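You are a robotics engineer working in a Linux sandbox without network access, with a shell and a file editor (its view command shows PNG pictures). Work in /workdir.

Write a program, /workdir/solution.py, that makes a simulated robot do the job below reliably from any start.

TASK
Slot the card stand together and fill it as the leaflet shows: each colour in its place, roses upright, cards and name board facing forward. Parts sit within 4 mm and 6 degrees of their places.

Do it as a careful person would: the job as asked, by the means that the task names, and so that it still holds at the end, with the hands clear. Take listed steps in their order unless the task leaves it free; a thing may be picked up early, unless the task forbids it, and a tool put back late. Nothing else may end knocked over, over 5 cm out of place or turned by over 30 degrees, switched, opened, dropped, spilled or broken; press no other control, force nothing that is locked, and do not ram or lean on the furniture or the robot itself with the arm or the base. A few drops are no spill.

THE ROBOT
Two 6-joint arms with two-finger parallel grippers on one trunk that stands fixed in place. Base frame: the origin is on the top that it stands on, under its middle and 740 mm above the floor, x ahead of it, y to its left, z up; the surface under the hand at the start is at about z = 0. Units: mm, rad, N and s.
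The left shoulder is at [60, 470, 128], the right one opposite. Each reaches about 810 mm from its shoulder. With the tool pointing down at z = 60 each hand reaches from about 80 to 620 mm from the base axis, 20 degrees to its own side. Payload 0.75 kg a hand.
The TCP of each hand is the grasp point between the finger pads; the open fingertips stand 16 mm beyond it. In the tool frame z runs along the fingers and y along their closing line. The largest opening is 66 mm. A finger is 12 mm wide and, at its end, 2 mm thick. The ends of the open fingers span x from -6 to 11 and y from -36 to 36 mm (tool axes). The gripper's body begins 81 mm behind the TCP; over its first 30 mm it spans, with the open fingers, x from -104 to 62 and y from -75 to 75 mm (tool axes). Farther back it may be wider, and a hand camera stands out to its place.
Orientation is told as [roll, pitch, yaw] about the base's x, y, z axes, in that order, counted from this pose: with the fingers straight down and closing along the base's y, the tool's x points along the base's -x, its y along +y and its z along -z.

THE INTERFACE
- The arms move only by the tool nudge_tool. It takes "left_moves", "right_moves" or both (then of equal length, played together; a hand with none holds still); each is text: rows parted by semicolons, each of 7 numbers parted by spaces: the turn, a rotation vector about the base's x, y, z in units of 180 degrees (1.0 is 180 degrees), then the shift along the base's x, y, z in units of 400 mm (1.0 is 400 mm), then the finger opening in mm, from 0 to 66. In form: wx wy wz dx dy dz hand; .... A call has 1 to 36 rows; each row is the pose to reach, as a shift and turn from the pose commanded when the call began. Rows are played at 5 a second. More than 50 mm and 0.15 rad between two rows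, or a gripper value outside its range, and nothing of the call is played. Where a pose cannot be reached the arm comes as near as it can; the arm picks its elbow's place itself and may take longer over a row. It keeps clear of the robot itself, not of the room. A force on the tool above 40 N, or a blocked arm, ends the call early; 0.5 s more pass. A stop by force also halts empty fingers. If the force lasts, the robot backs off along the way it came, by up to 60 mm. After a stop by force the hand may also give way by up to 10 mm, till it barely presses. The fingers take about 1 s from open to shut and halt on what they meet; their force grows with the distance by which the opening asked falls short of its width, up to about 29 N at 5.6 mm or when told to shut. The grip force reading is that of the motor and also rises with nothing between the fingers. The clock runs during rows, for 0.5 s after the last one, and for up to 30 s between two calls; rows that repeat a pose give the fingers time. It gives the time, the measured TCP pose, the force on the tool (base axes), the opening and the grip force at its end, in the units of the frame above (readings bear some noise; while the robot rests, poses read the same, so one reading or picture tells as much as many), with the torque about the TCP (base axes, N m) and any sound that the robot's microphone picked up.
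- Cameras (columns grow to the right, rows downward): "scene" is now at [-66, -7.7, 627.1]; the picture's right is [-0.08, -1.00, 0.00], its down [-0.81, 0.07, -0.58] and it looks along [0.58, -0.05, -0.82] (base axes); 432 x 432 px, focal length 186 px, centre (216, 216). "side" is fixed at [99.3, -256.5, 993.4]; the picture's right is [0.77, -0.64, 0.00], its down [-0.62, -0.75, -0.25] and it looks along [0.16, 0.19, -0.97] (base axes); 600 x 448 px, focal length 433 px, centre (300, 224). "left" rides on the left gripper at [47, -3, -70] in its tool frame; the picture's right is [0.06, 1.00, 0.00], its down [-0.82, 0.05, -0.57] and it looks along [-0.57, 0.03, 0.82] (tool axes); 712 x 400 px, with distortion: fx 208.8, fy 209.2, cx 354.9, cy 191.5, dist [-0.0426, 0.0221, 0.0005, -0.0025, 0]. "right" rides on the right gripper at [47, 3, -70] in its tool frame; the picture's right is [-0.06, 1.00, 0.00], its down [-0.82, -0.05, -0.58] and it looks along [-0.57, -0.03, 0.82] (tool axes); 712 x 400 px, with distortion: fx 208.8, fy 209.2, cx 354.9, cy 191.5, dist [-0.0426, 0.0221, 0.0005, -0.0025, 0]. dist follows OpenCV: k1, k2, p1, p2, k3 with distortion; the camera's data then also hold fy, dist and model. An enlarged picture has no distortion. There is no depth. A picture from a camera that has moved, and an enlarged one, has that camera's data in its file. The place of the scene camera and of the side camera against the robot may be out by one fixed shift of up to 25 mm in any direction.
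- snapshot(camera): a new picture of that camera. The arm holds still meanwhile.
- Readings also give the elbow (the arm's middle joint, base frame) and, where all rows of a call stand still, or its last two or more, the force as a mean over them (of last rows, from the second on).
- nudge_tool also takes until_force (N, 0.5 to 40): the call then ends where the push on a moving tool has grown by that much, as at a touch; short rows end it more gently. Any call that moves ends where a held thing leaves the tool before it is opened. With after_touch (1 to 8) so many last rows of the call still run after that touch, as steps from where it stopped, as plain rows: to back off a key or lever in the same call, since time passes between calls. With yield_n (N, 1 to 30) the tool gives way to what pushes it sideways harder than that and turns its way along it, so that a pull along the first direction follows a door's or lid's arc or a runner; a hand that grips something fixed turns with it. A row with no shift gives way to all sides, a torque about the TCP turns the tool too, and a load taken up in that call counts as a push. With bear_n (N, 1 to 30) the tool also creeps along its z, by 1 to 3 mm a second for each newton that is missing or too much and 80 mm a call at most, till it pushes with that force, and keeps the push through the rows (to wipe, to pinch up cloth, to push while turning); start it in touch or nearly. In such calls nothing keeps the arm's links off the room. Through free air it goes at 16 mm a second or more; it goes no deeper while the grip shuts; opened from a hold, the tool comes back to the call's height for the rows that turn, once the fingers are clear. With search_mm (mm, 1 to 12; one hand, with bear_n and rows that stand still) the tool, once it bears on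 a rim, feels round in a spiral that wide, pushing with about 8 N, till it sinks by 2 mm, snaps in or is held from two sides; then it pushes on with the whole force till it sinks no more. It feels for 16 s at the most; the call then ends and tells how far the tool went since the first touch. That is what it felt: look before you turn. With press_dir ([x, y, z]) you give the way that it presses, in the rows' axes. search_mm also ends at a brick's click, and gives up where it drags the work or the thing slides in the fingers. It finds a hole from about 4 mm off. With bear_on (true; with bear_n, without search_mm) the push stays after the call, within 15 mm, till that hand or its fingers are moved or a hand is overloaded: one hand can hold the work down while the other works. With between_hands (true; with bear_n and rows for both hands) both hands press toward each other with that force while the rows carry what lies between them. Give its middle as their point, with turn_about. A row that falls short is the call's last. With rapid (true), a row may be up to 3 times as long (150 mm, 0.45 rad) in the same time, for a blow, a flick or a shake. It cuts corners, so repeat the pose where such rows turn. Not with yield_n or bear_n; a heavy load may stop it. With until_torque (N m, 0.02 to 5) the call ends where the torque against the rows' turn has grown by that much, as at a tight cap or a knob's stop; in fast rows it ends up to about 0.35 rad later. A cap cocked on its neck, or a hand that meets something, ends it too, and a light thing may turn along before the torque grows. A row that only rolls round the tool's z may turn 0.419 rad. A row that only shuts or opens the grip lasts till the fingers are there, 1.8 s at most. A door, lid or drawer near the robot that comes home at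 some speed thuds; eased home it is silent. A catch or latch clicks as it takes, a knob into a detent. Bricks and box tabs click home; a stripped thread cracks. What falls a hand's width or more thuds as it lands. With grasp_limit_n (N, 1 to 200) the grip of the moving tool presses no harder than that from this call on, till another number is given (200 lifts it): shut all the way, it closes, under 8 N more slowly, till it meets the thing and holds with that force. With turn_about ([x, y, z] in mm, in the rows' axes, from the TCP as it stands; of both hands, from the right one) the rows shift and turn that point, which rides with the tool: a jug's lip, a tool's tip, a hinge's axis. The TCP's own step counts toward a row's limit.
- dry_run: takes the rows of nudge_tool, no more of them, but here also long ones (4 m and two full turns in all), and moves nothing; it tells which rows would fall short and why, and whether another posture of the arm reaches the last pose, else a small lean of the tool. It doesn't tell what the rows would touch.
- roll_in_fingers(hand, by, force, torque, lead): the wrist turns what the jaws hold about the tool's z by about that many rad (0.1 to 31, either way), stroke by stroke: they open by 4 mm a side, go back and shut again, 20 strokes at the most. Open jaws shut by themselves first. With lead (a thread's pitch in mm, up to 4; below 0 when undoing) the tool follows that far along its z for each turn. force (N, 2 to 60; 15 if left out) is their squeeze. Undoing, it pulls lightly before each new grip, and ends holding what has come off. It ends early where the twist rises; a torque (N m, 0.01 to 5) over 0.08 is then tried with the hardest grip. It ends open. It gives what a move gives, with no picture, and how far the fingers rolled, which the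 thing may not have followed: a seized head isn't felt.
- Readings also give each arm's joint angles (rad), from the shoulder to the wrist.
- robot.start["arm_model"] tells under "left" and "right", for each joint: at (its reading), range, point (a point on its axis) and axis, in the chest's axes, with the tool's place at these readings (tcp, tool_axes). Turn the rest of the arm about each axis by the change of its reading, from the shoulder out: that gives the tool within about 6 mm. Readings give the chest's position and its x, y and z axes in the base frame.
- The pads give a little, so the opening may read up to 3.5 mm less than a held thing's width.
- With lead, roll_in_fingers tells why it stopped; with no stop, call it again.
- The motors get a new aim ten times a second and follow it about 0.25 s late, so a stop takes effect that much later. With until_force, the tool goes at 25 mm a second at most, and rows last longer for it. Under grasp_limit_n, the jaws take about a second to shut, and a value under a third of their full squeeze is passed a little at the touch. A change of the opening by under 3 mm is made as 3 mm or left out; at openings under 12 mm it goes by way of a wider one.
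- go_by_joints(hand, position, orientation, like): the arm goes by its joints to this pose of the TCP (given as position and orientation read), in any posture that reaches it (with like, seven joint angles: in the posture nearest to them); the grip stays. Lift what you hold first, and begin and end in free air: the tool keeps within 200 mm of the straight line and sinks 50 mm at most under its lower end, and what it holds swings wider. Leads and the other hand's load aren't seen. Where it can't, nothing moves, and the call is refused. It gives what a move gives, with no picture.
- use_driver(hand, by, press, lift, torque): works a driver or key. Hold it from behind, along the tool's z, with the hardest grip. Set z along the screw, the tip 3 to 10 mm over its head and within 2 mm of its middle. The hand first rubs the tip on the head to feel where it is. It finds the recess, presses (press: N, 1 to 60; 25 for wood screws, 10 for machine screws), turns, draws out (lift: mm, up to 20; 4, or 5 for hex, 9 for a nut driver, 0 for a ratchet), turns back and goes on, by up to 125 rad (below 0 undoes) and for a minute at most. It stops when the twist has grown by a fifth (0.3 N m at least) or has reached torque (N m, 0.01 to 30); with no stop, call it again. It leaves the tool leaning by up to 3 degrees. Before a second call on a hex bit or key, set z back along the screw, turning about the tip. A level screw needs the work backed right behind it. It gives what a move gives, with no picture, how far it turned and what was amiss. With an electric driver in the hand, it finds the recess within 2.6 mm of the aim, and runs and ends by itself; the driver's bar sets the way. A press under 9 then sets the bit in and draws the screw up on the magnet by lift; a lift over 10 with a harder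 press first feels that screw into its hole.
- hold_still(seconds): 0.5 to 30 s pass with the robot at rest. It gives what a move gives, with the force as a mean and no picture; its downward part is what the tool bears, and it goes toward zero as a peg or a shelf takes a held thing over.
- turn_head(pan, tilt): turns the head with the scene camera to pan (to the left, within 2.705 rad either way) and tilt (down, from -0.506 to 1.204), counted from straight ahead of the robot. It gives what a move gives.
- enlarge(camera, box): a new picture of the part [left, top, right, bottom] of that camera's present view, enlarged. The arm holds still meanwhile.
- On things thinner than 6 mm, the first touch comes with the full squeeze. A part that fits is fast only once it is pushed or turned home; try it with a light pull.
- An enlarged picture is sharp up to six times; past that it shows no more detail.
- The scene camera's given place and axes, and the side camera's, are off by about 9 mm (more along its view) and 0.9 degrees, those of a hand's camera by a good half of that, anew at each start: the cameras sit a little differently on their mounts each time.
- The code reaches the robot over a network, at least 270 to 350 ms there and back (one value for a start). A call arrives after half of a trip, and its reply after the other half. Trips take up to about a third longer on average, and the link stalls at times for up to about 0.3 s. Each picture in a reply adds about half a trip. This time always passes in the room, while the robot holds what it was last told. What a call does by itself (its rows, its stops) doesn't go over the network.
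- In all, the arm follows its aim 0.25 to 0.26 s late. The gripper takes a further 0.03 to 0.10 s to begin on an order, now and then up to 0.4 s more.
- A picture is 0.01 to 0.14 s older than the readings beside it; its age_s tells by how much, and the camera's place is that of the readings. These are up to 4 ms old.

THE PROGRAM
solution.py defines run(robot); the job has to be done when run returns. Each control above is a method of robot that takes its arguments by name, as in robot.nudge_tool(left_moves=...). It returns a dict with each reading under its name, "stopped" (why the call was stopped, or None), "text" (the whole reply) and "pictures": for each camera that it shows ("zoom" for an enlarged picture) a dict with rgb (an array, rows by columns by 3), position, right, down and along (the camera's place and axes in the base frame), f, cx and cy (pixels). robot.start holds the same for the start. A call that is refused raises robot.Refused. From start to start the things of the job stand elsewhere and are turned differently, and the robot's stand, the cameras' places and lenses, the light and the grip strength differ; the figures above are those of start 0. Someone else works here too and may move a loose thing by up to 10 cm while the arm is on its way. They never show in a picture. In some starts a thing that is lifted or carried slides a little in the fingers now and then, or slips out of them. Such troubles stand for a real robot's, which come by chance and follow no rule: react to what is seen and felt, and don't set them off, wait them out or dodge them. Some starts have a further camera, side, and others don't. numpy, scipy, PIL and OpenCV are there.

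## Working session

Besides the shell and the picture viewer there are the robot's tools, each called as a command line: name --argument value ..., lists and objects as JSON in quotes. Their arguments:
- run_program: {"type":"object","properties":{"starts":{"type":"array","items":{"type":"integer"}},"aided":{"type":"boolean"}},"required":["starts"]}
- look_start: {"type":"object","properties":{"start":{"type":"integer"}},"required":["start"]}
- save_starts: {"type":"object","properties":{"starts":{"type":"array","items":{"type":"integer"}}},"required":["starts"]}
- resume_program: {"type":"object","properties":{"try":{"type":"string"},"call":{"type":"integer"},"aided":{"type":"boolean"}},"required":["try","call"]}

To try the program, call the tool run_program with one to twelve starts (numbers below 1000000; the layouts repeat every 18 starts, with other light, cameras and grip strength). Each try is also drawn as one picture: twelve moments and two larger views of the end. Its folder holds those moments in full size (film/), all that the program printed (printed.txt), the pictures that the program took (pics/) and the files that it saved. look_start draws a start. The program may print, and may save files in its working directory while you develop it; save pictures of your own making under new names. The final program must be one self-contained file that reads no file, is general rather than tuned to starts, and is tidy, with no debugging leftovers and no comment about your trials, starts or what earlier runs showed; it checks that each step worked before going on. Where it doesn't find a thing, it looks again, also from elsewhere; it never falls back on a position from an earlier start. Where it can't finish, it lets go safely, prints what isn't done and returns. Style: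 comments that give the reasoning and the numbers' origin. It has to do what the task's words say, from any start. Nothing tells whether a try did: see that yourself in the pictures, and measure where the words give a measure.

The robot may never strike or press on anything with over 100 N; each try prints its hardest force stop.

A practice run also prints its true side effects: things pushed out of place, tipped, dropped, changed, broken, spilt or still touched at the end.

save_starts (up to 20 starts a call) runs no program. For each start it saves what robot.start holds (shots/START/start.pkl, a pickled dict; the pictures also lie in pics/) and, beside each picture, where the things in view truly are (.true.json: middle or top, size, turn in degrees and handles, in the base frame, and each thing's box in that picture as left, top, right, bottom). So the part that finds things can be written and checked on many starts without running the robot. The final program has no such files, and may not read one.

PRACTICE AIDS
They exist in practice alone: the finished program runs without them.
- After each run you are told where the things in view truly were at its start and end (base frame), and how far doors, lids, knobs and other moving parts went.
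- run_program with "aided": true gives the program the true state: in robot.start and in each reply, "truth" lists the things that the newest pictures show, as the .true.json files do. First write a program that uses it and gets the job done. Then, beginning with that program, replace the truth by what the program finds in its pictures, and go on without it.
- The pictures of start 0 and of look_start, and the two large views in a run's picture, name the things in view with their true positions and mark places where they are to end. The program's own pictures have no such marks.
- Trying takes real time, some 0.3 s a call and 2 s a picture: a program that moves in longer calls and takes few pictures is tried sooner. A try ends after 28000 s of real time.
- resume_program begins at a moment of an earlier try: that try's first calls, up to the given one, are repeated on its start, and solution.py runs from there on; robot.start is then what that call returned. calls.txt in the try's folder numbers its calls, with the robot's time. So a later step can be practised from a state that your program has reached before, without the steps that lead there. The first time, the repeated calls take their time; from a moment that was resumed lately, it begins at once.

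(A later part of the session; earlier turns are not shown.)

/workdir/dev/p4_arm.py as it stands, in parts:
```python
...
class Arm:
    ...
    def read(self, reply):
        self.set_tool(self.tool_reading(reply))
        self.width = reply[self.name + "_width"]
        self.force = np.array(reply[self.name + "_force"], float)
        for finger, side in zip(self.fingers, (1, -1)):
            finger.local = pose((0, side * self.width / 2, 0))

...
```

```bash
cd /workdir; awk '/===== middle/{f=1} f' runs/015_start4/log.txt | grep -v "dip across" | cut -c1-260 | head -60; ls runs/015_start4/fit | wc -l
```

```text
===== middle ledge r 0.0 0/21/0 38.801186554
 fit 118 pre name b 0.98/15 ledge 1.00/80
 fit 119 at ledge 0.99/42
 grasp miss [ 0.38 -0.83  0.13  0.12  0.14 -0.25]
 width 25.5
 fit 120 held ledge 0.99/43
 in hand [ 0.4  -0.01  1.72 -0.62  0.33  0.04] 25.5
 watch 7 [0.87 0.96]
 fit 123 above ledge 0.91/111 base 0.89/33 panel 0.71/82 panel 0.80/43 back r 0.97/31 ledge 0.89/84
  misses [-4.31  2.74 61.09 -4.32  4.31 60.52] tilt [-0.11  0.23  0.64] in hand [-0.44 -0.08  0.59  0.53 -0.26 -0.09] base [255.9    2.89 -74.44] F [-1.8 -7.2 -1.6] 25.5
 fit 126 hover ledge 0.92/122 base 0.87/31 panel 0.67/78 panel 0.83/43 back r 0.96/29 ledge 0.89/89
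  misses [ 0.2   0.63 48.51  0.2   0.81 48.72] tilt [ 0.01 -0.08  0.07] in hand [-0.4  -0.1   0.63  0.56 -0.28 -0.1 ] base [255.9    2.89 -74.43] F [ 5.  10.4  0.6] 25.5
 fit 129 hover ledge 0.93/121 base 0.87/31 panel 0.69/78 panel 0.85/43 back r 0.97/28 ledge 0.91/87
  misses [-0.49  0.24 48.36 -0.49  0.19 48.8 ] tilt [ 0.13 -0.18 -0.02] in hand [-0.39 -0.1   0.65  0.56 -0.29 -0.1 ] base [255.9    2.88 -74.42] F [3.9 9.4 1.1] 25.5
 fit 132 hover ledge 0.93/124 base 0.86/32 panel 0.64/78 panel 0.81/44 back r 0.96/28 ledge 0.90/85
  misses [-0.   -1.04 46.63 -0.   -0.78 47.26] tilt [-0.17 -0.26  0.11] in hand [-0.39 -0.11  0.66  0.55 -0.29 -0.1 ] base [255.91   2.88 -74.42] F [ 3.8 10.6 -0.4] 25.5
 fit 135 gate45 ledge 0.93/120 base 0.87/33 panel 0.67/80 panel 0.80/43 back r 0.94/23 ledge 0.88/81
  misses [-0.54 -1.27 41.41 -0.54 -1.1  41.61] tilt [-0.09 -0.08  0.07] in hand [-0.3  -0.1   0.64  0.57 -0.32 -0.1 ] base [255.86   2.88 -74.41] F [ 0.8 -1.3 -1.2] 25.5
 fit 138 gate15 ledge 0.86/108 base 0.93/29 panel 0.62/65 panel 0.77/43 back r 0.94/18 ledge 0.85/67
  misses [-0.58 -1.24 16.15 -0.58 -1.18 15.78] tilt [0.21 0.15 0.03] in hand [-0.38 -0.03  0.73  0.65 -0.32 -0.1 ] base [255.89   2.91 -74.41] F [0.3 0.2 1.3] 25.5
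 CAUGHT middle ledge 15
 fit 141 hover ledge 0.91/122 base 0.86/32 panel 0.68/80 panel 0.79/46 back r 0.97/28 ledge 0.90/86
  misses [-0.06 -0.28 47.59 -0.06  0.25 47.43] tilt [-0.21  0.07  0.22] in hand [-0.39 -0.05  0.69  0.61 -0.29 -0.1 ] base [255.91   2.88 -74.41] F [5.  9.7 0.2] 25.5
 fit 144 gate45 ledge 0.92/117 base 0.86/33 panel 0.66/83 panel 0.73/43 back r 0.95/22 ledge 0.88/75
  misses [ 0.51 -1.01 39.23  0.51 -0.4  38.98] tilt [-0.28  0.1   0.25] in hand [-0.41 -0.06  0.72  0.54 -0.33 -0.13] base [255.94   2.89 -74.41] F [2.2 4.5 0.3] 25.5
 fit 147 gate15 ledge 0.91/106 base 0.93/29 panel 0.61/65 panel 0.74/41 back r 0.94/17 ledge 0.86/67
  misses [ 0.37 -1.34 17.86  0.36 -0.93 16.74] tilt [0.11 0.46 0.17] in hand [-0.38 -0.03  0.7   0.64 -0.34 -0.11] base [255.85   2.86 -74.39] F [0.7 0.7 1.1] 25.5
 CAUGHT middle ledge 15
 fit 150 hover ledge 0.39/123 base 0.86/33 panel 0.63/80 panel 0.81/46 back r 0.94/28 ledge 0.83/83
  misses [-0.06  0.27 46.5  -0.06  0.11 47.27] tilt [ 0.02 -0.32 -0.06] in hand [-0.38 -0.04  0.64  0.7  -0.34 -0.09] base [255.88   2.87 -74.4 ] F [5.4 9.4 0.3] 25.5
 fit 153 gate45 ledge 0.91/116 base 0.88/32 panel 0.64/74 panel 0.77/43 back r 0.96/22 ledge 0.87/73
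  misses [ 0.54 -0.47 34.03  0.53 -0.55 35.05] tilt [-0.16 -0.41 -0.03] in hand [-0.41 -0.06  4.75  0.57 -0.28 -0.1 ] base [255.88   2.86 -74.4 ] F [ 2.1  5.5 -0.7] 25.5
 fit 156 gate15 ledge 0.89/110 base 0.94/31 panel 0.63/66 panel 0.76/41 back r 0.93/19 ledge 0.86/65
  misses [-0.46 -1.2  19.17 -0.46 -1.1  18.81] tilt [0.02 0.14 0.04] in hand [-0.23  0.06  5.06  0.61 -0.33 -0.1 ] base [255.79   2.86 -74.43] F [0.4 1.  1.4] 25.5
 CAUGHT middle ledge 15
 fit 159 hover ledge 0.91/122 base 0.85/32 panel 0.66/81 panel 0.81/47 back r 0.97/28 ledge 0.88/83
  misses [-0.95  0.82 47.86 -0.95 -0.22 48.24] tilt [-0.17 -0.16 -0.42] in hand [-0.34  0.    4.92  0.56 -0.31 -0.08] base [255.84   2.85 -74.41] F [4.5 9.3 0.6] 25.5
 fit 162 hover ledge 0.92/120 base 0.87/32 panel 0.67/82 panel 0.77/47 back r 0.96/29 ledge 0.88/84
  misses [-1.09  0.82 49.28 -1.09  0.88 48.92] tilt [0.11 0.15 0.03] in hand [-0.39 -0.02  4.89  0.55 -0.3  -0.09] base [255.86   2.84 -74.41] F [ 4.4 10.5  0.4] 25.5
 fit 165 hover ledge 0.91/122 base 0.87/31 panel 0.71/82 panel 0.80/46 back r 0.95/29 ledge 0.88/85
  misses [-1.28 -0.58 50.88 -1.28 -0.8  51.06] tilt [ 0.18 -0.07 -0.09] in hand [-0.4  -0.03  4.86  0.55 -0.29 -0.09] base [255.87   2.83 -74.41] F [3.2 8.2 0.5] 25.5
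 fit 168 gate45 ledge 0.91/122 base 0.86/33 panel 0.64/84 panel 0.80/43 back r 0.94/27 ledge 0.88/77
  misses [-1.03 -0.99 40.18 -1.03 -1.28 40.3 ] tilt [ 0.31 -0.05 -0.12] in hand [-0.45 -0.07  4.84  0.71 -0.29 -0.06] base [255.91   2.85 -74.39] F [1.3 2.1 0.8] 25.5
 fit 171 gate15 ledge 0.88/108 base 0.92/29 panel 0.66/67 panel 0.75/43 back r 0.90/18 ledge 0.84/64
  misses [-1.02 -1.14 15.96 -1.02 -1.12 15.35] tilt [0.54 0.25 0.01] in hand [-0.47 -0.01  4.78  0.7  -0.3  -0.08] base [255.87   2.87 -74.4 ] F [0.1 1.  1.6] 25.5
 CAUGHT middle ledge 15
 fit 174 hover ledge 0.91/122 base 0.86/32 panel 0.66/81 panel 0.81/46 back r 0.96/28 ledge 0.89/83
  misses [-0.43 -0.34 47.54 -0.43 -0.74 47.46] tilt [-0.4   0.03 -0.17] in hand [-0.45 -0.03  4.79  0.65 -0.28 -0.08] base [255.89   2.86 -74.4 ] F [ 4.2 10.1  0.9] 25.5
 fit 177 hover ledge 0.92/120 base 0.87/31 panel 0.67/83 panel 0.78/47 back r 0.96/29 ledge 0.89/85
  misses [ 0.06  0.9  50.83  0.06  0.85 50.75] tilt [ 0.1   0.04 -0.02] in hand [-0.43 -0.04  4.8   0.65 -0.29 -0.08] base [255.9    2.85 -74.39] F [4.2 8.3 0.7] 25.5
 fit 180 hover ledge 0.91/121 base 0.87/31 panel 0.68/79 panel 0.79/46 back r 0.96/28 ledge 0.89/83
  misses [-0.01 -0.31 47.55 -0.01 -0.76 47.82] tilt [ 0.01 -0.11 -0.19] in hand [-0.43 -0.04  4.8   0.64 -0.28 -0.08] base [255.9    2.84 -74.39] F [ 4.5 10.5  0.3] 25.5
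 fit 183 gate45 ledge 0.92/124 base 0.88/33 panel 0.69/80 panel 0.81/45 back r 0.96/28 ledge 0.89/83
  misses [-1.3  -1.08 45.32 -1.31 -1.47 44.73] tilt [-0.11  0.24 -0.16] in hand [-0.45 -0.04  4.83  0.59 -0.31 -0.1 ] base [255.92   2.84 -74.4 ] F [ 0.5 -0.6  0.9] 25.5
 CAUGHT middle ledge 45
 fit 186 hover ledge 0.92/122 base 0.87/32 panel 0.69/79 panel 0.79/46 back r 0.96/28 ledge 0.89/83
  misses [-0.16 -1.06 47.61 -0.16 -0.94 47.42] tilt [-0.17  0.08  0.05] in hand [-0.43 -0.06  4.81  0.59 -0.29 -0.09] base [255.92   2.84 -74.39] F [4.8 8.9 0.1] 25.5
 fit 189 hover ledge 0.93/121 base 0.87/31 panel 0.69/83 panel 0.80/46 back r 0.94/29 ledge 0.89/84
  misses [-0.65  0.23 49.89 -0.65  0.18 49.58] tilt [-0.09  0.13 -0.02] in hand [-0.43 -0.07  4.81  0.59 -0.29 -0.09] base [255.92   2.84 -74.39] F [4.  9.4 0.8] 25.5
 fit 192 hover ledge 0.92/122 base 0.87/31 panel 0.68/80 panel 0.82/46 back r 0.95/28 ledge 0.88/83
237
```

```bash
cd /workdir; awk '/===== middle/{f=1} f' runs/015_start4/log.txt | grep -E "dip across|misses" | cut -c1-200 | sed 's/tilt.*//' | head -70
```

```text
  dip across [0.9  0.89] along [0.18 0.32] joints [-4.99 -2.2   1.83  5.85  1.08 -8.26] way [ 1  1  1  1 -1  1] sag [ -0.66  11.32   1.3    1.71 -28.97  -1.02]
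  dip across [0.45 0.55] along [-0.26 -0.38] joints [ 0.75  0.78  0.38 -4.2  -1.3   7.89] way [ 1  1  1  1 -1  1] sag [ -5.65   9.13   3.13   7.57 -27.88  -9.28]
  misses [-4.31  2.74 61.09 -4.32  4.31 60.52] 
  dip across [0.35 0.31] along [7.56 6.08] joints [  1.66 -19.07   9.89  -3.43  -6.74   0.92] way [ 1 -1  1  1 -1  1] sag [ -1.52  -9.79  10.81  -0.65 -22.22   3.41]
  dip across [0.93 0.89] along [-0.23 -0.25] joints [ 1.21  1.41 -1.55  1.16  0.84  0.72] way [ 1 -1  1  1 -1  1] sag [  0.14 -28.86  20.7   -4.08 -28.96   4.33]
  dip across [0.42 0.43] along [-0.6  -0.05] joints [-0.17  3.18 -4.28 -0.58  5.57  0.55] way [ 1 -1  1  1 -1  1] sag [  0.14 -28.86  20.7   -4.08 -28.96   4.33]
  dip across [0.79 0.82] along [-1.13 -0.62] joints [ 3.46  2.8  -1.8  -4.39  0.2   4.13] way [ 1 -1  1  1 -1  1] sag [ -0.02 -25.67  16.42  -4.66 -23.39   4.88]
  dip across [0.2  0.44] along [-0.26 -0.58] joints [-0.29 -3.54  7.45  0.91 -6.02  2.02] way [ 1 -1  1  1 -1  1] sag [  2.4  -23.71  15.16  -7.74 -23.25   7.77]
  dip across [0.3  1.17] along [0.75 0.63] joints [-0.96  1.16 -4.28  0.07  2.1  -7.36] way [ 1 -1  1  1 -1  1] sag [  2.2  -26.19  20.37  -7.1  -27.46   9.18]
  dip across [0.47 0.74] along [0.3  0.26] joints [ 0.58  0.87 -2.41  1.23  2.21  3.15] way [ 1 -1  1  1 -1  1] sag [  1.53 -25.38  17.38  -7.05 -26.     4.03]
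  misses [ 0.2   0.63 48.51  0.2   0.81 48.72] 
  dip across [0.99 0.99] along [-2.39 -1.85] joints [-0.34  0.63  6.02 -0.61 -2.3  -0.16] way [ 1 -1  1  1 -1  1] sag [  1.53 -25.38  17.38  -7.05 -26.     4.03]
  dip across [1.54 1.5 ] along [3.08 2.07] joints [-1.34 -1.27 -6.51  2.39  0.48 -1.12] way [ 1 -1  1  1 -1  1] sag [  1.18 -24.75  23.4   -7.66 -28.3    3.87]
  dip across [0.51 0.57] along [-0.47  0.06] joints [ 1.52  2.74 -3.96 -1.34  4.92  1.99] way [ 1 -1  1  1 -1  1] sag [  0.24 -25.64  18.84  -5.99 -27.96   3.08]
  dip across [0.22 0.17] along [0.7  0.41] joints [-1.7   0.47 -2.69  3.16  2.03 -1.45] way [ 1 -1  1  1 -1  1] sag [  1.31 -23.71  16.07  -6.93 -24.51   4.47]
  misses [-0.49  0.24 48.36 -0.49  0.19 48.8 ] 
  dip across [0.42 0.15] along [0.39 0.34] joints [-0.39 -0.46 -0.43 -0.28  0.21  1.79] way [ 1 -1  1  1 -1  1] sag [  1.31 -23.71  16.07  -6.93 -24.51   4.47]
  dip across [0.55 0.39] along [ 0.22 -0.11] joints [-0.41 -0.33  0.35  0.98 -2.24  1.66] way [ 1 -1  1  1 -1  1] sag [  0.92 -24.17  15.64  -7.2  -24.3    6.27]
  dip across [1.11 0.3 ] along [-1.7  -1.98] joints [ 0.87 -2.51 10.42  0.81 -9.86 -6.31] way [ 1 -1  1  1 -1  1] sag [  0.63 -24.4   15.88  -6.51 -25.87   7.43]
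  dip across [0.71 0.93] along [-0.35  0.46] joints [ 0.13  4.05 -7.06 -0.15 10.16  2.61] way [ 1 -1  1  1 -1  1] sag [  1.25 -26.16  23.17  -5.95 -32.77   3.01]
  dip across [1.17 0.87] along [2.67 2.06] joints [-1.33 -1.6  -5.21  0.68  1.87  0.89] way [ 1 -1  1  1 -1  1] sag [  1.34 -23.33  18.23  -6.06 -25.66   4.84]
  misses [-0.   -1.04 46.63 -0.   -0.78 47.26] 
  misses [-0.54 -1.27 41.41 -0.54 -1.1  41.61] 
  misses [-0.58 -1.24 16.15 -0.58 -1.18 15.78] 
  dip across [0.99 0.97] along [-0.83 -0.96] joints [-2.7   0.52  2.05  1.72 -2.53 -2.49] way [ 1 -1  1  1 -1  1] sag [  1.34 -23.33  18.23  -6.06 -25.66   4.84]
  dip across [1.44 1.12] along [2.59 2.28] joints [-2.04 -2.06 -4.64 -0.7   3.39  0.45] way [ 1 -1  1  1 -1  1] sag [ -1.36 -22.8   20.29  -4.33 -28.19   2.36]
  dip across [1.98 1.44] along [-1.55 -1.56] joints [ 3.53 -0.5   6.07 -0.45 -5.99 -1.33] way [ 1 -1  1  1 -1  1] sag [ -2.79 -24.25  17.04  -4.82 -25.82   2.67]
  dip across [0.86 0.63] along [1.26 0.82] joints [ 1.48 -5.09  5.22 -0.09 -4.14 -0.32] way [ 1 -1  1  1 -1  1] sag [ -0.32 -24.59  21.29  -5.14 -30.01   1.74]
  dip across [0.75 0.53] along [1.72 2.23] joints [  2.26   3.72 -12.89  -4.39  10.37   6.12] way [ 1 -1  1  1 -1  1] sag [  0.72 -28.16  24.95  -5.2  -32.91   1.52]
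  misses [-0.06 -0.28 47.59 -0.06  0.25 47.43] 
  misses [ 0.51 -1.01 39.23  0.51 -0.4  38.98] 
  misses [ 0.37 -1.34 17.86  0.36 -0.93 16.74] 
  dip across [1.33 0.62] along [0.18 0.48] joints [  0.42   5.36 -10.21  -1.84   6.11   7.34] way [ 1 -1  1  1 -1  1] sag [  0.72 -28.16  24.95  -5.2  -32.91   1.52]
  dip across [1.69 1.32] along [-2.66 -2.54] joints [-1.11 -4.12 15.73  1.44 -9.49 -6.84] way [ 1 -1  1  1 -1  1] sag [  1.14 -22.8   14.73  -7.05 -26.8    8.86]
  dip across [0.4  0.43] along [1.15 1.23] joints [ -0.45   3.7  -10.3    2.35   9.14   0.41] way [ 1 -1  1  1 -1  1] sag [  0.36 -25.68  25.75  -6.04 -33.45   4.07]
  dip across [0.59 0.58] along [-0.54 -0.19] joints [ 0.21 -0.3   1.75 -2.01  0.11  0.89] way [ 1 -1  1  1 -1  1] sag [  0.04 -23.09  18.53  -4.39 -27.05   4.36]
  dip across [0.43 0.45] along [2.72 2.09] joints [-0.44 -3.08 -2.8   2.39  2.06  0.2 ] way [ 1 -1  1  1 -1  1] sag [  0.19 -23.29  19.76  -5.8  -26.97   4.98]
  misses [-0.06  0.27 46.5  -0.06  0.11 47.27] 
  misses [ 0.54 -0.47 34.03  0.53 -0.55 35.05] 
  misses [-0.46 -1.2  19.17 -0.46 -1.1  18.81] 
  dip across [0.54 0.7 ] along [1.38 1.67] joints [ 1.12 -1.22 -2.93 -1.59  5.47  2.53] way [ 1 -1  1  1 -1  1] sag [  0.19 -23.29  19.76  -5.8  -26.97   4.98]
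  dip across [0.31 0.06] along [-0.93 -1.31] joints [-1.65 -0.63  4.78  3.03 -5.35  0.31] way [ 1 -1  1  1 -1  1] sag [  1.31 -24.51  16.83  -7.38 -21.5    7.51]
  dip across [1.65 1.93] along [1.17 0.77] joints [ 3.21 -0.14 -3.01 -4.12 -3.54 -4.7 ] way [ 1 -1  1  1 -1  1] sag [  0.15 -24.95  20.17  -5.26 -25.25   7.73]
  dip across [0.77 1.2 ] along [-2.29 -1.97] joints [-1.94  2.18  3.39  3.77  0.15  4.16] way [ 1 -1  1  1 -1  1] sag [  2.4  -25.05  18.06  -8.15 -27.72   4.43]
  dip across [0.56 0.68] along [1.48 1.4 ] joints [ 0.21 -3.36  0.95 -1.58  0.5  -6.62] way [ 1 -1  1  1 -1  1] sag [  1.04 -23.53  20.44  -5.51 -27.62   7.34]
  misses [-0.95  0.82 47.86 -0.95 -0.22 48.24] 
  dip across [1.49 1.11] along [-0.32 -0.35] joints [-0.44 -5.87 11.17  0.11 -5.56 -6.7 ] way [ 1 -1  1  1 -1  1] sag [  1.04 -23.53  20.44  -5.51 -27.62   7.34]
  dip across [2.21 1.43] along [0.62 0.53] joints [ -1.79   6.65 -13.25   0.33   5.99   4.35] way [ 1 -1  1  1 -1  1] sag [  0.6  -29.4   31.61  -5.4  -33.18   0.65]
  dip across [0.55 0.43] along [2.56 1.8 ] joints [-0.05 -4.87  1.02  1.75 -1.63 -3.19] way [ 1 -1  1  1 -1  1] sag [ -0.66 -24.75  22.34  -5.17 -28.98   3.69]
  dip across [1.01 0.76] along [0.95 1.13] joints [ 1.33  2.11 -7.02 -4.07  3.4   3.47] way [ 1 -1  1  1 -1  1] sag [ -0.7  -28.15  23.05  -3.94 -30.12   1.46]
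  dip across [0.84 0.84] along [-0.45  0.05] joints [ 0.97  0.76 -0.57 -0.74  3.75  1.03] way [ 1 -1  1  1 -1  1] sag [  0.23 -26.68  18.14  -6.79 -27.74   3.88]
  misses [-1.09  0.82 49.28 -1.09  0.88 48.92] 
  dip across [0.58 0.62] along [-0.12  0.33] joints [ 0.83  2.78 -5.07  0.17  6.49  1.1 ] way [ 1 -1  1  1 -1  1] sag [  0.23 -26.68  18.14  -6.79 -27.74   3.88]
  dip across [0.54 0.4 ] along [-0.97 -1.05] joints [-0.66 -0.38  4.01  2.64 -2.43 -1.72] way [ 1 -1  1  1 -1  1] sag [  1.06 -23.9   13.07  -6.62 -21.26   4.99]
  dip across [0.35 0.35] along [-1.77 -1.85] joints [-1.65  0.1   5.85  2.63 -4.73 -1.78] way [ 1 -1  1  1 -1  1] sag [  0.6  -24.17  15.88  -4.77 -22.96   3.79]
  dip across [0.91 0.94] along [1.52 1.66] joints [ 3.2   0.55 -6.18 -5.53  2.59  2.48] way [ 1 -1  1  1 -1  1] sag [ -0.56 -24.1   19.97  -2.93 -26.27   2.54]
  dip across [1.29 1.38] along [-1.98 -2.03] joints [-3.66 -0.3   7.18  2.56 -5.52 -4.82] way [ 1 -1  1  1 -1  1] sag [  1.68 -23.71  15.64  -6.8  -24.46   4.28]
  misses [-1.28 -0.58 50.88 -1.28 -0.8  51.06] 
  misses [-1.03 -0.99 40.18 -1.03 -1.28 40.3 ] 
  misses [-1.02 -1.14 15.96 -1.02 -1.12 15.35] 
  dip across [1.31 1.33] along [-0.99 -0.48] joints [-2.07  1.15  0.5   1.43  3.96 -0.23] way [ 1 -1  1  1 -1  1] sag [  1.68 -23.71  15.64  -6.8  -24.46   4.28]
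  dip across [0.99 0.98] along [1.66 1.14] joints [ 0.85 -0.94 -3.09  0.47 -0.25  1.59] way [ 1 -1  1  1 -1  1] sag [ -0.39 -22.56  16.14  -5.37 -20.5    4.05]
  dip across [0.8  0.77] along [-0.85 -1.35] joints [ 0.16 -1.13  5.56  0.43 -8.66  0.59] way [ 1 -1  1  1 -1  1] sag [  0.2  -23.22  13.97  -5.04 -20.67   5.16]
  dip across [0.73 0.67] along [0.47 0.7 ] joints [-0.84  0.07 -2.04  1.09  4.88 -1.95] way [ 1 -1  1  1 -1  1] sag [  0.31 -24.01  17.86  -4.74 -26.73   5.58]
  dip across [0.74 1.16] along [1.66 1.86] joints [ 1.1  -1.31 -3.63 -5.91  2.19 -1.97] way [ 1 -1  1  1 -1  1] sag [ -0.27 -23.97  16.43  -3.97 -23.31   4.21]
  misses [-0.43 -0.34 47.54 -0.43 -0.74 47.46] 
  dip across [0.6  0.73] along [1.79 1.6 ] joints [ 1.79 -1.72 -2.71 -1.34  1.74  3.76] way [ 1 -1  1  1 -1  1] sag [ -0.27 -23.97  16.43  -3.97 -23.31   4.21]
  dip across [1.12 1.2 ] along [-3.85 -3.39] joints [-0.99 -0.06 12.21 -0.97 -8.83 -6.45] way [ 1 -1  1  1 -1  1] sag [  1.51 -25.69  13.72  -5.32 -21.57   7.96]
  dip across [0.62 0.13] along [2.02 1.46] joints [-2.03 -1.21 -3.81  3.6   2.66  1.88] way [ 1 -1  1  1 -1  1] sag [  0.82 -25.73  22.27  -6.   -27.75   3.45]
  dip across [1.17 1.16] along [0.4  0.82] joints [-0.38  1.44 -4.48 -3.98  3.71 -0.31] way [ 1 -1  1  1 -1  1] sag [ -0.61 -26.58  19.61  -3.47 -25.89   4.76]
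```

```bash
cd /workdir; ls runs; ls dev; sed -n 1,12p runs/015_start4/calls.txt | cut -c1-300; ls runs/015_start4/fit | sed -n 130,142p
```

```text
002_start1
003_start0
004_start0
005_start0
005_start1
005_start2
006_start4
007_start0
007_start3
007_start9
008_start0
008_start3
008_start9
009_start0
010_start0
011_start9
012_start0
012_start1
012_start2
012_start3
012_start4
012_start5
012_start6
012_start7
012_start8
013_start10
013_start11
013_start12
013_start13
013_start14
013_start15
013_start16
013_start17
013_start9
014_start12
014_start4
015_start4
an1.py
an2.py
an3.py
an4.py
dbg.py
dbg2.py
h_dev.py
he.pkl
kin.py
mk.sh
p1_geom.py
p2_parts.py
p3_vision.py
p4_arm.py
p5_plan.py
p6_find.py
p7_job.py
plot.py
poses.pkl
rect.py
run.sh
t1.py
t10.py
t11.py
t12.py
t13.py
t2.py
t3.py
t4.py
t5.py
t6.py
t7.py
t8.py
t9.py
x1.py
x2.py
x3.py
x4.py
x5.py
x6.py
x7.py
x8.py
x_common.py
1 4.8 s nudge_tool
2 6.1 s nudge_tool
3 11.0 s nudge_tool
4 13.2 s nudge_tool
5 13.6 s enlarge
6 14.0 s enlarge
7 14.7 s enlarge
8 15.2 s enlarge
9 15.7 s enlarge
10 16.4 s enlarge
11 34.1 s nudge_tool
12 34.5 s enlarge
130_hover_left.jpg
131_hover_right.jpg
132_hover_scene.jpg
133_gate45_left.jpg
134_gate45_right.jpg
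135_gate45_scene.jpg
136_gate15_left.jpg
137_gate15_right.jpg
138_gate15_scene.jpg
139_hover_left.jpg
140_hover_right.jpg
141_hover_scene.jpg
142_gate45_left.jpg
```

```bash
cd /workdir; cat > /tmp/a1.py <<'E'
import re,numpy as np
np.set_printoptions(suppress=True,linewidth=200,precision=1)
L=open('/workdir/runs/015_start4/log.txt').read().split('=====')
for sec in L[1:]:
    print(sec.split('\n')[0])
    rows=[]
    for l in sec.split('\n'):
        if 'dip across' in l:
            g=[np.array(x.split(),float) for x in re.findall(r'\[([^\]]*)\]',l)]
            rows.append(np.r_[g[2]+g[4],g[3]])
    rows=np.array(rows)
    if 'middle' in sec.split('\n')[0]:
        X=rows[4:,:6];print(X[:40]);print(X.mean(0),X.std(0));u,s,v=np.linalg.svd(X-X.mean(0),full_matrices=0);print(s/len(X)**.5);print((v*100).round());print(np.corrcoef(X.T)*100)
        Y=X-X.mean(0);print('autocorr',(Y[1:]*Y[:-1]).mean(0)/Y.var(0)*100)
    else: print(rows)
E
python3 /tmp/a1.py
```

```text
 left panel l 0.6 20/62/-10 24.755418942
[[ -0.1  -9.3   1.1   0.6 -10.9  -3.1  -1.    1.    1.   -1.   -1.    1. ]
 [  0.8  -5.3  -2.   -0.2 -10.5  -5.6  -1.    1.    1.   -1.   -1.    1. ]
 [ -0.9  -3.2  -6.6   1.4  -7.3  -6.6  -1.    1.    1.   -1.   -1.    1. ]
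 [  0.   -6.7   3.    1.  -15.7  -8.9   1.    1.    1.    1.   -1.   -1. ]
 [ -0.3 -10.3  10.5   2.1 -24.7  -7.8   1.    1.    1.    1.   -1.   -1. ]
 [  1.5  -6.8   5.8  -1.  -22.3 -10.1   1.    1.    1.    1.   -1.   -1. ]
 [ -2.  -10.1  10.9   2.2 -25.4  -8.    1.    1.    1.    1.   -1.   -1. ]
 [ -0.6 -10.1   8.5  -0.7 -23.3  -6.2   1.    1.    1.    1.   -1.   -1. ]
 [  0.   -9.7  10.1   2.2 -24.2  -3.7   1.    1.    1.    1.   -1.   -1. ]
 [ -0.2 -11.7  13.1   1.4 -27.   -7.    1.    1.    1.    1.   -1.   -1. ]
 [ -1.6  -8.2   4.9   4.4 -20.2  -7.    1.    1.    1.    1.   -1.   -1. ]
 [  2.1 -11.9   8.8  -2.8 -24.6  -0.1   1.    1.    1.    1.   -1.   -1. ]
 [ -1.4  -8.9   5.1   0.4 -21.7  -6.4   1.    1.    1.    1.   -1.   -1. ]
 [ -1.  -11.8  11.1   3.6 -24.6  -6.8   1.    1.    1.    1.   -1.   -1. ]
 [ -0.2  -8.4   4.3   0.9 -20.3  -1.5   1.    1.    1.    1.   -1.   -1. ]
 [ -1.6 -10.7  11.7   4.6 -28.7 -10.6   1.    1.    1.    1.   -1.   -1. ]
 [ -1.4  -7.8   5.5   4.5 -21.3 -11.5   1.    1.    1.    1.   -1.   -1. ]
 [  1.6 -11.7   9.7   0.9 -26.5  -3.1   1.    1.    1.    1.   -1.   -1. ]
 [ -0.9 -10.3   7.6  -1.3 -21.8  -6.2   1.    1.    1.    1.   -1.   -1. ]]
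 right panel l 2.5 -5/40/-30 27.377953855
[[  0.9  -7.5   4.1  -9.  -16.3   4.3  -1.    1.    1.   -1.   -1.    1. ]
 [  2.2  -8.1   3.4  -2.8 -14.1   4.7  -1.    1.    1.   -1.   -1.    1. ]
 [ -0.9  -9.   -5.4  -3.5  -9.   -0.7  -1.    1.    1.   -1.   -1.    1. ]
 [  0.1  -7.7   0.9  -2.8 -14.1   2.2  -1.    1.    1.   -1.   -1.    1. ]
 [  3.2  -7.7   6.7  -9.7 -17.7   8.3  -1.    1.    1.   -1.   -1.    1. ]
 [  1.8  -6.6   2.5  -7.6 -15.3   4.1  -1.    1.    1.   -1.   -1.    1. ]
 [ -1.2 -22.6   2.8   9.3  -9.1  -8.3   1.   -1.    1.   -1.   -1.   -1. ]
 [  1.5 -22.3  -1.3   1.6  -7.8 -11.4   1.   -1.    1.   -1.   -1.   -1. ]
 [ -1.1 -18.2  -0.7   3.7  -4.3 -12.8   1.    1.    1.   -1.   -1.   -1. ]
 [  0.  -18.8  -0.2   2.9  -7.6  -5.5   1.    1.    1.   -1.   -1.   -1. ]
 [ -0.7  -6.7  -9.1   6.1  -0.8  -7.5   1.    1.    1.   -1.   -1.   -1. ]
 [ -2.   -7.2  -7.7   6.   -1.9 -10.2   1.    1.    1.   -1.   -1.   -1. ]
 [ -0.4  -7.8 -10.    4.8  -1.   -5.3   1.    1.    1.   -1.   -1.   -1. ]
 [ -2.1 -12.1  -0.1   7.7  -5.8  -7.9   1.    1.    1.   -1.   -1.   -1. ]
 [  1.6 -14.8  -6.    2.7  -6.7  -4.6   1.    1.    1.   -1.   -1.   -1. ]
 [ -0.8 -15.   -8.4   8.3  -1.2 -12.4   1.    1.    1.   -1.   -1.   -1. ]
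 [ -1.7 -15.6  -8.6   5.1  -2.7  -5.1   1.    1.    1.   -1.   -1.   -1. ]
 [ -2.1 -13.9  -6.6   7.2  -1.   -6.9   1.    1.    1.   -1.   -1.   -1. ]
 [ -0.8 -20.5  10.8   7.3 -16.1 -11.4   1.    1.    1.   -1.   -1.   -1. ]
 [  0.4 -22.3 -13.    3.    4.8  -1.7   1.    1.    1.   -1.   -1.   -1. ]
 [ -0.4 -21.    1.7   5.6  -6.7  -7.4   1.    1.    1.   -1.   -1.   -1. ]
 [ -1.1 -15.1   7.7   7.9 -11.3  -9.2   1.    1.    1.   -1.   -1.   -1. ]
 [  0.3  -9.3  -7.5   6.5  -4.1  -4.9   1.    1.    1.   -1.   -1.   -1. ]]
 back rail r 0.1 0/26/10 30.367059804
[[  4.   -5.8   4.8  -4.8 -25.9   7.    1.    1.    1.    1.   -1.   -1. ]
 [  3.9   0.5   1.6  -2.5 -24.5   4.7   1.    1.    1.    1.   -1.   -1. ]
 [  2.5  -3.    3.5   1.3 -23.2   1.4   1.    1.    1.    1.   -1.   -1. ]
 [  1.5 -31.9  28.4  -5.7 -30.8   3.1   1.   -1.    1.    1.   -1.   -1. ]
 [ -0.4 -32.   29.6  -3.8 -32.4   3.8   1.   -1.    1.    1.   -1.   -1. ]
 [  2.7 -26.2  15.9  -6.7 -22.3   7.5   1.   -1.    1.    1.   -1.   -1. ]
 [ -1.5 -28.9  27.1  -1.4 -30.5   3.1   1.   -1.    1.    1.   -1.   -1. ]
 [  0.9 -26.1  22.8  -3.9 -27.    6.5   1.   -1.    1.    1.   -1.   -1. ]
 [  0.8 -25.8  18.7  -4.  -25.3   3.8   1.   -1.    1.    1.   -1.   -1. ]
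 [  1.1 -28.2  23.2  -1.7 -27.2   3.8   1.   -1.    1.    1.   -1.   -1. ]
 [  2.2 -34.2  33.   -5.1 -34.4   0.9   1.   -1.    1.    1.   -1.   -1. ]
 [  0.1 -32.7  32.6  -3.9 -32.6   1.6   1.   -1.    1.    1.   -1.   -1. ]
 [  2.3 -32.6  29.9  -4.6 -35.5   4.9   1.   -1.    1.    1.   -1.   -1. ]
 [  1.8 -33.3  34.9  -6.4 -35.9   6.1   1.   -1.    1.    1.   -1.   -1. ]
 [ -0.5 -27.9  23.2  -0.9 -29.1   4.7   1.   -1.    1.    1.   -1.   -1. ]
 [ -0.6 -34.5  38.1  -3.2 -37.6   5.9   1.   -1.    1.    1.   -1.   -1. ]
 [  0.8 -29.   22.2  -5.1 -26.4   3.5   1.   -1.    1.    1.   -1.   -1. ]
 [  2.9 -36.3  37.6  -6.6 -38.6   2.2   1.   -1.    1.    1.   -1.   -1. ]
 [  1.9 -31.3  28.2  -3.9 -31.1   2.5   1.   -1.    1.    1.   -1.   -1. ]
 [  0.9 -31.4  32.4  -4.  -32.7   2.5   1.   -1.    1.    1.   -1.   -1. ]]
 front ledge r 0.0 0/21/0 34.104207156
[[ -0.6  -0.4   8.3   2.5 -29.5  -1.    1.    1.    1.    1.   -1.    1. ]
 [  2.3 -12.9   8.6  -7.6 -21.8   8.    1.    1.    1.    1.   -1.    1. ]
 [ -0.3 -13.5   9.9  -7.3 -27.6   1.1   1.    1.    1.    1.   -1.    1. ]
 [  4.4 -12.3   4.4  -8.2 -17.1  10.3   1.    1.    1.    1.   -1.    1. ]
 [  0.3 -11.2   2.5  -5.9 -16.9   7.8   1.    1.    1.    1.   -1.    1. ]
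 [  2.  -12.3  13.   -4.8 -27.8   9.9   1.    1.    1.    1.   -1.    1. ]
 [ -2.2 -10.7   5.8  -5.7 -19.2  -0.2   1.    1.    1.    1.   -1.    1. ]
 [  0.2 -10.5   7.7  -6.6 -22.4   4.9   1.    1.    1.    1.   -1.    1. ]
 [  1.8 -10.6   6.   -5.2 -20.4   6.7   1.    1.    1.    1.   -1.    1. ]
 [  0.9  -9.2  -2.1  -7.8 -15.7   5.    1.    1.    1.    1.   -1.    1. ]
 [  1.8 -11.2  10.   -8.3 -23.3   2.3   1.    1.    1.    1.   -1.    1. ]
 [  2.2 -11.2   7.   -5.7 -23.9   7.5   1.    1.    1.    1.   -1.    1. ]
 [ -0.8 -18.7  20.9  -6.4 -29.3   5.2   1.    1.    1.    1.   -1.    1. ]
 [  1.4 -16.4  13.2  -5.2 -25.7   6.9   1.    1.    1.    1.   -1.    1. ]
 [  1.4 -13.7   8.9  -7.3 -21.1   5.7   1.    1.    1.    1.   -1.    1. ]
 [  1.8 -11.7  11.7  -6.5 -26.3   3.6   1.    1.    1.    1.   -1.    1. ]
 [ -0.6  -8.5   3.8  -3.  -19.1   7.9   1.    1.    1.    1.   -1.    1. ]
 [  2.  -11.1   9.   -7.2 -24.3   4.1   1.    1.    1.    1.   -1.    1. ]
 [  0.4 -10.2   4.7  -5.1 -19.7   8.9   1.    1.    1.    1.   -1.    1. ]
 [ -0.2 -11.4  11.3  -5.4 -24.8   1.7   1.    1.    1.    1.   -1.    1. ]]
 middle ledge r 0.0 0/21/0 38.801186554
[[ -0.  -25.7  16.4  -4.7 -23.4   4.9]
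 [  3.4 -22.9  14.6  -9.1 -23.2   9. ]
 [  2.1 -27.2  22.6  -6.8 -29.3   9.8]
 [  1.2 -25.   16.1  -7.  -25.4   1.8]
 [  2.1 -24.5  15.   -5.8 -23.8   7.2]
 [  1.2 -24.8  23.4  -7.7 -28.3   3.9]
 [ -0.2 -26.   16.9  -5.3 -27.8   2.8]
 [  1.8 -22.9  14.9  -7.3 -23.    5.1]
 [ -0.4 -23.2  13.4  -3.8 -22.5   3. ]
 [  0.9 -24.2  15.6  -7.2 -24.3   6.3]
 [  0.5 -24.5  16.   -6.2 -26.5   7.9]
 [  1.5 -26.9  26.3  -5.7 -35.7   1.1]
 [  1.4 -22.1  16.1  -6.1 -22.6   5.6]
 [  0.  -24.9  13.   -5.4 -23.8   5.7]
 [ -1.4 -22.8  20.3  -4.3 -28.2   2.3]
 [ -3.4 -24.9  15.6  -5.  -24.8   2.8]
 [  0.7 -24.8  23.1  -5.3 -31.8   1.3]
 [  1.2 -29.7  26.5  -5.2 -34.1   1.4]
 [  3.  -24.4  12.1  -9.6 -22.5   7.6]
 [  1.1 -22.8  14.7  -7.  -26.8   8.9]
 [  0.  -26.9  30.5  -5.6 -36.3   2. ]
 [ -0.1 -22.   15.4  -3.7 -24.3   4.5]
 [  0.2 -23.4  20.3  -6.4 -26.9   5.2]
 [ -0.2 -26.4  17.   -3.4 -24.9   5.2]
 [  1.3 -24.5  16.8  -7.4 -21.5   7.5]
 [ -0.3 -25.1  21.6  -4.3 -26.9   7.8]
 [  3.4 -25.1  17.2  -9.4 -28.8   3. ]
 [  0.5 -22.9  21.4  -4.4 -27.6   8.6]
 [  1.2 -26.9  21.4  -7.1 -27.1   0.7]
 [  0.6 -29.4  31.6  -5.4 -33.2   0.6]
 [ -1.2 -22.8  18.4  -5.1 -27.2   5. ]
 [ -0.7 -29.6  23.4  -3.4 -30.6   0.5]
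 [  0.6 -26.   16.   -8.  -26.7   4.9]
 [  1.2 -25.9  17.6  -7.5 -24.    4.9]
 [  1.1 -23.9  13.1  -6.6 -21.2   5. ]
 [  0.4 -24.3  17.1  -4.  -23.7   3.3]
 [ -1.  -24.1  21.7  -2.1 -27.7   2. ]
 [  2.6 -23.6  13.8  -8.5 -23.7   5. ]
 [ -2.  -24.   22.8  -4.2 -30.   -0.5]
 [ -0.4 -22.6  16.1  -5.4 -20.5   4. ]]
[  0.5 -23.4  16.7  -5.6 -24.8   4.6] [1.2 3.6 5.3 1.7 4.4 2.6]
[7.3 2.8 2.3 1.7 1.3 0.8]
[[  2. -40.  71.  -1. -57.  -7.]
 [-28.  32.   2.  32. -10. -84.]
 [  4.  82.  27.  13. -28.  39.]
 [ 35.  22. -11. -82. -23. -32.]
 [-12. -12. -63.  16. -73.  12.]
 [ 89.  -3.  -6.  44.  -1. -14.]]
[[100.  -15.5  11.2 -62.1 -10.6  42.9]
 [-15.5 100.  -72.8  14.1  68.3   9.5]
 [ 11.2 -72.8 100.    1.3 -92.6 -16.7]
 [-62.1  14.1   1.3 100.    1.4 -22.3]
 [-10.6  68.3 -92.6   1.4 100.   20.3]
 [ 42.9   9.5 -16.7 -22.3  20.3 100. ]]
autocorr [  7.8  68.6  19.1  -8.4  23.4 -10.7]
```

```bash
cd /workdir; head -c 2500 dev/x8.py; echo ------; head -c 2500 dev/x7.py; echo -----; cat dev/mk.sh dev/run.sh
```

```text
def run(robot):
    c=Cell(robot);out=[]
    for a in c.arms:
        q=parked(a);c.follow(a,[a.wanted+(q-a.wanted)*(1-np.cos(np.pi*k/14))/2 for k in range(1,15)])
    lens=c.lenses[c.scene]
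    regs=[box(x0,x1,y0,y1,0,40) for x0,x1 in((-80,320),(260,680)) for y0,y1 in((-620,-150),(-230,230),(150,560))]+[box(500,600,y-260,y+260,0,270) for y in(-120,)]
    for P in [None]+regs:
        corner,size=(np.zeros(2),lens.size) if P is None else lens.window(P)
        r=robot.enlarge(camera='scene',box=[int(round(e)) for e in(*corner,*corner+size)]);out.append((r['pictures']['zoom'],r.get('truth')))
    r=robot.snapshot(camera='scene')
    pickle.dump((out,r.get('truth'),[a.wanted for a in c.arms]),open('survey.pkl','wb'))
------
def grasp_pose(place,along,flip,tilt):
    # tool pose in the part's frame: tip middle at place; along: unit vector of the plate's length
    x=np.array(along,float)*flip;z=-UP;y=np.cross(z,x)
    R=np.c_[x,y,z];R=turn(np.cross(UP,along)*tilt)@R   # tilt>0: wrist toward +along
    return pose(place,R)@pose((-TIP_X,0,-TIP_Z))
def run(robot):
    c=Cell(robot);m=c.model;B=scene_from_truth(m,robot.start['truth']);A=list(B.values());L,R=c.arms
    jmove(c,L,tool([300,500,330]));jmove(c,R,tool([300,-500,330]))
    pts=lambda *bs:np.vstack([apply(b.world,b.shape.corners) for b in bs])
    look(c,[(c.scene,pts(B['base'],B['cb'],B['panel0'])),(c.scene,pts(B['base'],B['rail'],B['ledge0'],B['ledge1']))],A,'scene')
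    base=B['base']
    if base.local[1,1]>0: m.reset(base,None,base.local@flat(0,0,np.pi),spread([1,1,0],[0,0,.5]))
    b=base.world[:3,3]
    for arm in c.arms:
        s=arm.side
        for tg,yaw,el,d in(([280,s*230,20],-40*s,15,330),(b,-70*s,40,300)):
            jmove(c,arm,viewpose(tg,yaw,el,d));look(c,[(arm.camera,)],A+arm.fingers,'cal',[arm.fingers,A])
        look(c,[(arm.camera,apply(arm.hand.world,[[0,45,16],[0,-45,16]])),(arm.camera,pts(base))],A+arm.fingers,'cal',[arm.fingers,A])
        say(arm.name,arm.zero_errors/DEG,tw(inv(arm.shoulder)@arm.mount.local),tw(arm.camera.local@inv(arm.lens)))
        jmove(c,arm,viewpose(b,-75*s,50,430))
    for name,slot in(('panel0',1),('panel1',-1)):
        P=B[name];G=grasp_pose([0,24,58],[0,1,0],-1,-25*DEG)
        L.opening=26;jmove(c,L,viewpose(P.world[:3,3]+[0,0,60],-35,45,260));look(c,[(L.camera,),(L.camera,pts(P))],A,'pre')
        g=P.world@G;back=-g[:3,2]*75;jmove(c,L,shifted(g,back+[0,0,15]));look(c,[(L.camera,)],A,'pre')
        miss=np.zeros(6);tip=np.array([TIP_X,0,TIP_Z]);c.line(L,shifted(g,back*.15),10)
        for k in range(4):
            g=P.world@G;c.dip(L,g,back*.16,miss);miss=L.miss(g,tip);say('grasp miss',dg(miss),L.force)
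            if np.linalg.norm(miss[:3])<1.2 and abs(miss[3:]).max()<.008: break
            c.learn(L,miss,tip)
        look(c,[(L.camera,)],A,'at');say('part in hand before',tw(inv(G)@inv(P.world)@L.hand.world))
        c.grip(L,0);c.grip(L,0);say('width',L.width,L.force)
        m.reset(P,L.hand,inv(L.hand.world)@P.world,spread(1,1));c.line(L,shifted(L.hand.world,[0,0,30]),5);say('width',L.width,L.force)
        look(c,[(L.camera,),(c.scene,pts(P))],A,'held');say('in hand',tw(P.local@G),dg(m.doubt(P,L.hand)))
        h=L.hand.world;c.line(L,shifted(h,[-70,25,80]-----
#!/bin/bash
cd /workdir; cat dev/p[0-9]_*.py dev/h_dev.py "$@" > solution.py; python3 -m py_compile solution.py
mkdir -p bak; cp solution.py bak/solution_$(date +%d_%H%M).py
#!/bin/bash
# usage: dev/run.sh script.py args  -> runs script with all parts prepended (cwd /tmp/w)
s=$(realpath $1); shift; cd /workdir; mkdir -p /tmp/w
cat dev/p[0-9]_*.py dev/h_dev.py dev/dbg2.py $s > /tmp/_t_$$.py; cd /tmp/w; OMP_NUM_THREADS=1 OPENBLAS_NUM_THREADS=1 python3 /tmp/_t_$$.py "$@"; rm /tmp/_t_$$.py
```

```bash
cd /workdir; ls runs/015_start4/pics | wc -l; ls runs/015_start4/pics | sed -n 1,30p | tr '\n' ' '; awk '{print $4}' runs/015_start4/calls.txt | sort | uniq -c; ls -la --time-style=full-iso runs/015_start4/fit | sed -n '120,150p' | awk '{print $7,$9}'; cat dev/x_common.py | head -50; head -c 1800 dev/x3.py
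```

```text
494
000_left.json 000_left.png 000_right.json 000_right.png 000_scene.json 000_scene.png 000_side.json 000_side.png 007_zoom.json 007_zoom.png 008_zoom.json 008_zoom.png 009_zoom.json 009_zoom.png 010_zoom.json 010_zoom.png 011_zoom.json 011_zoom.png 012_zoom.json 012_zoom.png 015_zoom.json 015_zoom.png 016_zoom.json 016_zoom.png 017_zoom.json 017_zoom.png 020_zoom.json 020_zoom.png 021_zoom.json 021_zoom.png     243 enlarge
    290 nudge_tool
11:02:37.554250370 117_pre_right.jpg
11:02:37.570193107 118_pre_right.jpg
11:02:47.582257382 119_at_right.jpg
11:02:56.195984174 120_held_right.jpg
11:03:28.170818632 121_above_left.jpg
11:03:28.197095931 122_above_right.jpg
11:03:28.230551663 123_above_scene.jpg
11:04:09.316802261 124_hover_left.jpg
11:04:09.352802262 125_hover_right.jpg
11:04:09.393141614 126_hover_scene.jpg
11:04:37.204394696 127_hover_left.jpg
11:04:37.230667344 128_hover_right.jpg
11:04:37.263860377 129_hover_scene.jpg
11:05:06.407445847 130_hover_left.jpg
11:05:06.441053239 131_hover_right.jpg
11:05:06.475864800 132_hover_scene.jpg
11:05:14.092850304 133_gate45_left.jpg
11:05:14.124179878 134_gate45_right.jpg
11:05:14.161011757 135_gate45_scene.jpg
11:05:24.425072932 136_gate15_left.jpg
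11:05:24.453858908 137_gate15_right.jpg
11:05:24.487482650 138_gate15_scene.jpg
11:06:01.972805744 139_hover_left.jpg
11:06:02.002805005 140_hover_right.jpg
11:06:02.037332526 141_hover_scene.jpg
11:06:10.719115482 142_gate45_left.jpg
11:06:10.747800668 143_gate45_right.jpg
11:06:10.781706829 144_gate45_scene.jpg
11:06:21.883991335 145_gate15_left.jpg
11:06:21.911273752 146_gate15_right.jpg
11:06:21.945443294 147_gate15_scene.jpg
import numpy as np, cv2, pickle, time, os
from scipy.spatial.transform import Rotation as Rot
R0=np.diag([-1.,1,-1])
def rotv(v): return Rot.from_rotvec(v).as_matrix()
def logr(R): return Rot.from_matrix(R).as_rotvec()
def T(R,p):
    M=np.eye(4);M[:3,:3]=R;M[:3,3]=p;return M
class Rec:
    def __init__(s,robot):
        s.r=robot;s.log=[];s.last=robot.start;s.add('start',{},robot.start)
        s.cmd={h:s.pose(h) for h in('left','right')};s.w={'left':66,'right':66}
    def add(s,n,k,r):
        d=dict(r);d['pictures']={c:{a:(b if a!='rgb' else cv2.imencode('.png',b)[1]) for a,b in p.items()} for c,p in r.get('pictures',{}).items()}
        s.log.append((n,k,d,time.time()))
        if 'left_position' in r: s.last=r
    def call(s,n,**k):
        r=getattr(s.r,n)(**k);s.add(n,k,r);return r
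    def save(s): pickle.dump(s.log,open('log.pkl','wb'))
    def pose(s,h): return T(Rot.from_euler('xyz',s.last[h+'_orientation']).as_matrix()@R0,s.last[h+'_position'])
    def go(s,h,M,w=None,step=30,hold=0,**k):
        if w is not None: s.w[h]=w
        C=s.cmd[h];v=logr(M[:3,:3]@C[:3,:3].T);d=M[:3,3]-C[:3,3]
        n=int(max(1,np.ceil(np.linalg.norm(d)/step),np.ceil(np.linalg.norm(v)/0.14)))
        rows=['%.6f %.6f %.6f %.6f %.6f %.6f %.1f'%(*(v*min(i+1,n)/n/np.pi),*(d*min(i+1,n)/n/400),s.w[h]) for i in range(n+hold)]
        r=s.call('nudge_tool',**{h+'_moves':';'.join(rows)},**k);s.cmd[h]=M.copy()
        if r['stopped']: print('STOP',r['text'][:300])
        return r
    def err(s,h):
        P=s.pose(h);C=s.cmd[h]
        return np.r_[P[:3,3]-C[:3,3],np.degrees(logr(P[:3,:3]@C[:3,:3].T))].round(2)
def tool(p,yaw=0,pitch=0,roll=0):
    return T(Rot.from_euler('xyz',[roll,pitch,yaw],degrees=True).as_matrix()@R0,p)
def view(target,yaw,elev,dist,off=14):
    # camera sees the target 'off' degrees from the tool's z; elev: angle of the view from straight down
    M=tool([0,0,0],yaw,-(elev-off));R=M[:3,:3]
    d=R@np.array([-np.sin(np.radians(off)),0,np.cos(np.radians(off))])
    M[:3,3]=np.array(target)-d*dist-R@np.array([47,0,-70]);return M
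def run(robot):
    s=Rec(robot)
    for h in s.cmd: s.cmd[h][:3,:3]=R0
    s.go('left',tool([300,520,330]))
    sc=robot.start['pictures']['scene'];C=sc['position']
    p=np.array([250.,10,300]);v=(p-C)/np.linalg.norm(p-C);z=np.array([0,1.,0]);z=z-v*(z@v);z/=np.linalg.norm(z)
    def box(P,n):
        d=P-C;u=sc['cx']+sc['f']*d@sc['right']/(d@sc['along']);w=sc['cy']+sc['f']*d@sc['down']/(d@sc['along']);return [int(u-n),int(w-n),int(u+n),int(w+n)]
    s.go('right',tool([250,-100,300],90,-45))
    for x in (v,np.cross(v,z)):
        M=T(np.c_[x,np.cross(z,x),z],p);s.go('right',M,w=66,hold=4)
        s.call('enlarge',camera='scene',box=box(p-90*z,65))
        s.call('enlarge',camera='scene',box=box(p-35*z,36))
        if x is v:
            s.go('right',M,w=20,hold=6);s.call('enlarge',camera='scene',box=box(p-35*z,36))
            s.go('right',M,w=0,hold=6);s.call('enlarge',camera='scene',box=box(p-35*z,36))
    s.go('right',tool([250,-100,300],90,-45));M=tool([250,-330,300],90,-90);s.go('right',M)
    for w in (66,40,20,6):
        s.go('right',M,w=w,hold=5);s.call('enlarge',camera='right',box=[178,90,534,290]);print(s.last['right_width'])
    s.call('snapshot',camera='right')
    s.go('left',tool([500,300,100]))
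    for x in (600,610,615,620,625,630,640):
        r=s.call('dry_run',left_moves='0 0 0 %f 0 0 66'%((x-500)/400));print(x,np.linalg.norm([x-60,170,172]),r['text'][:230])
    s.save()
```

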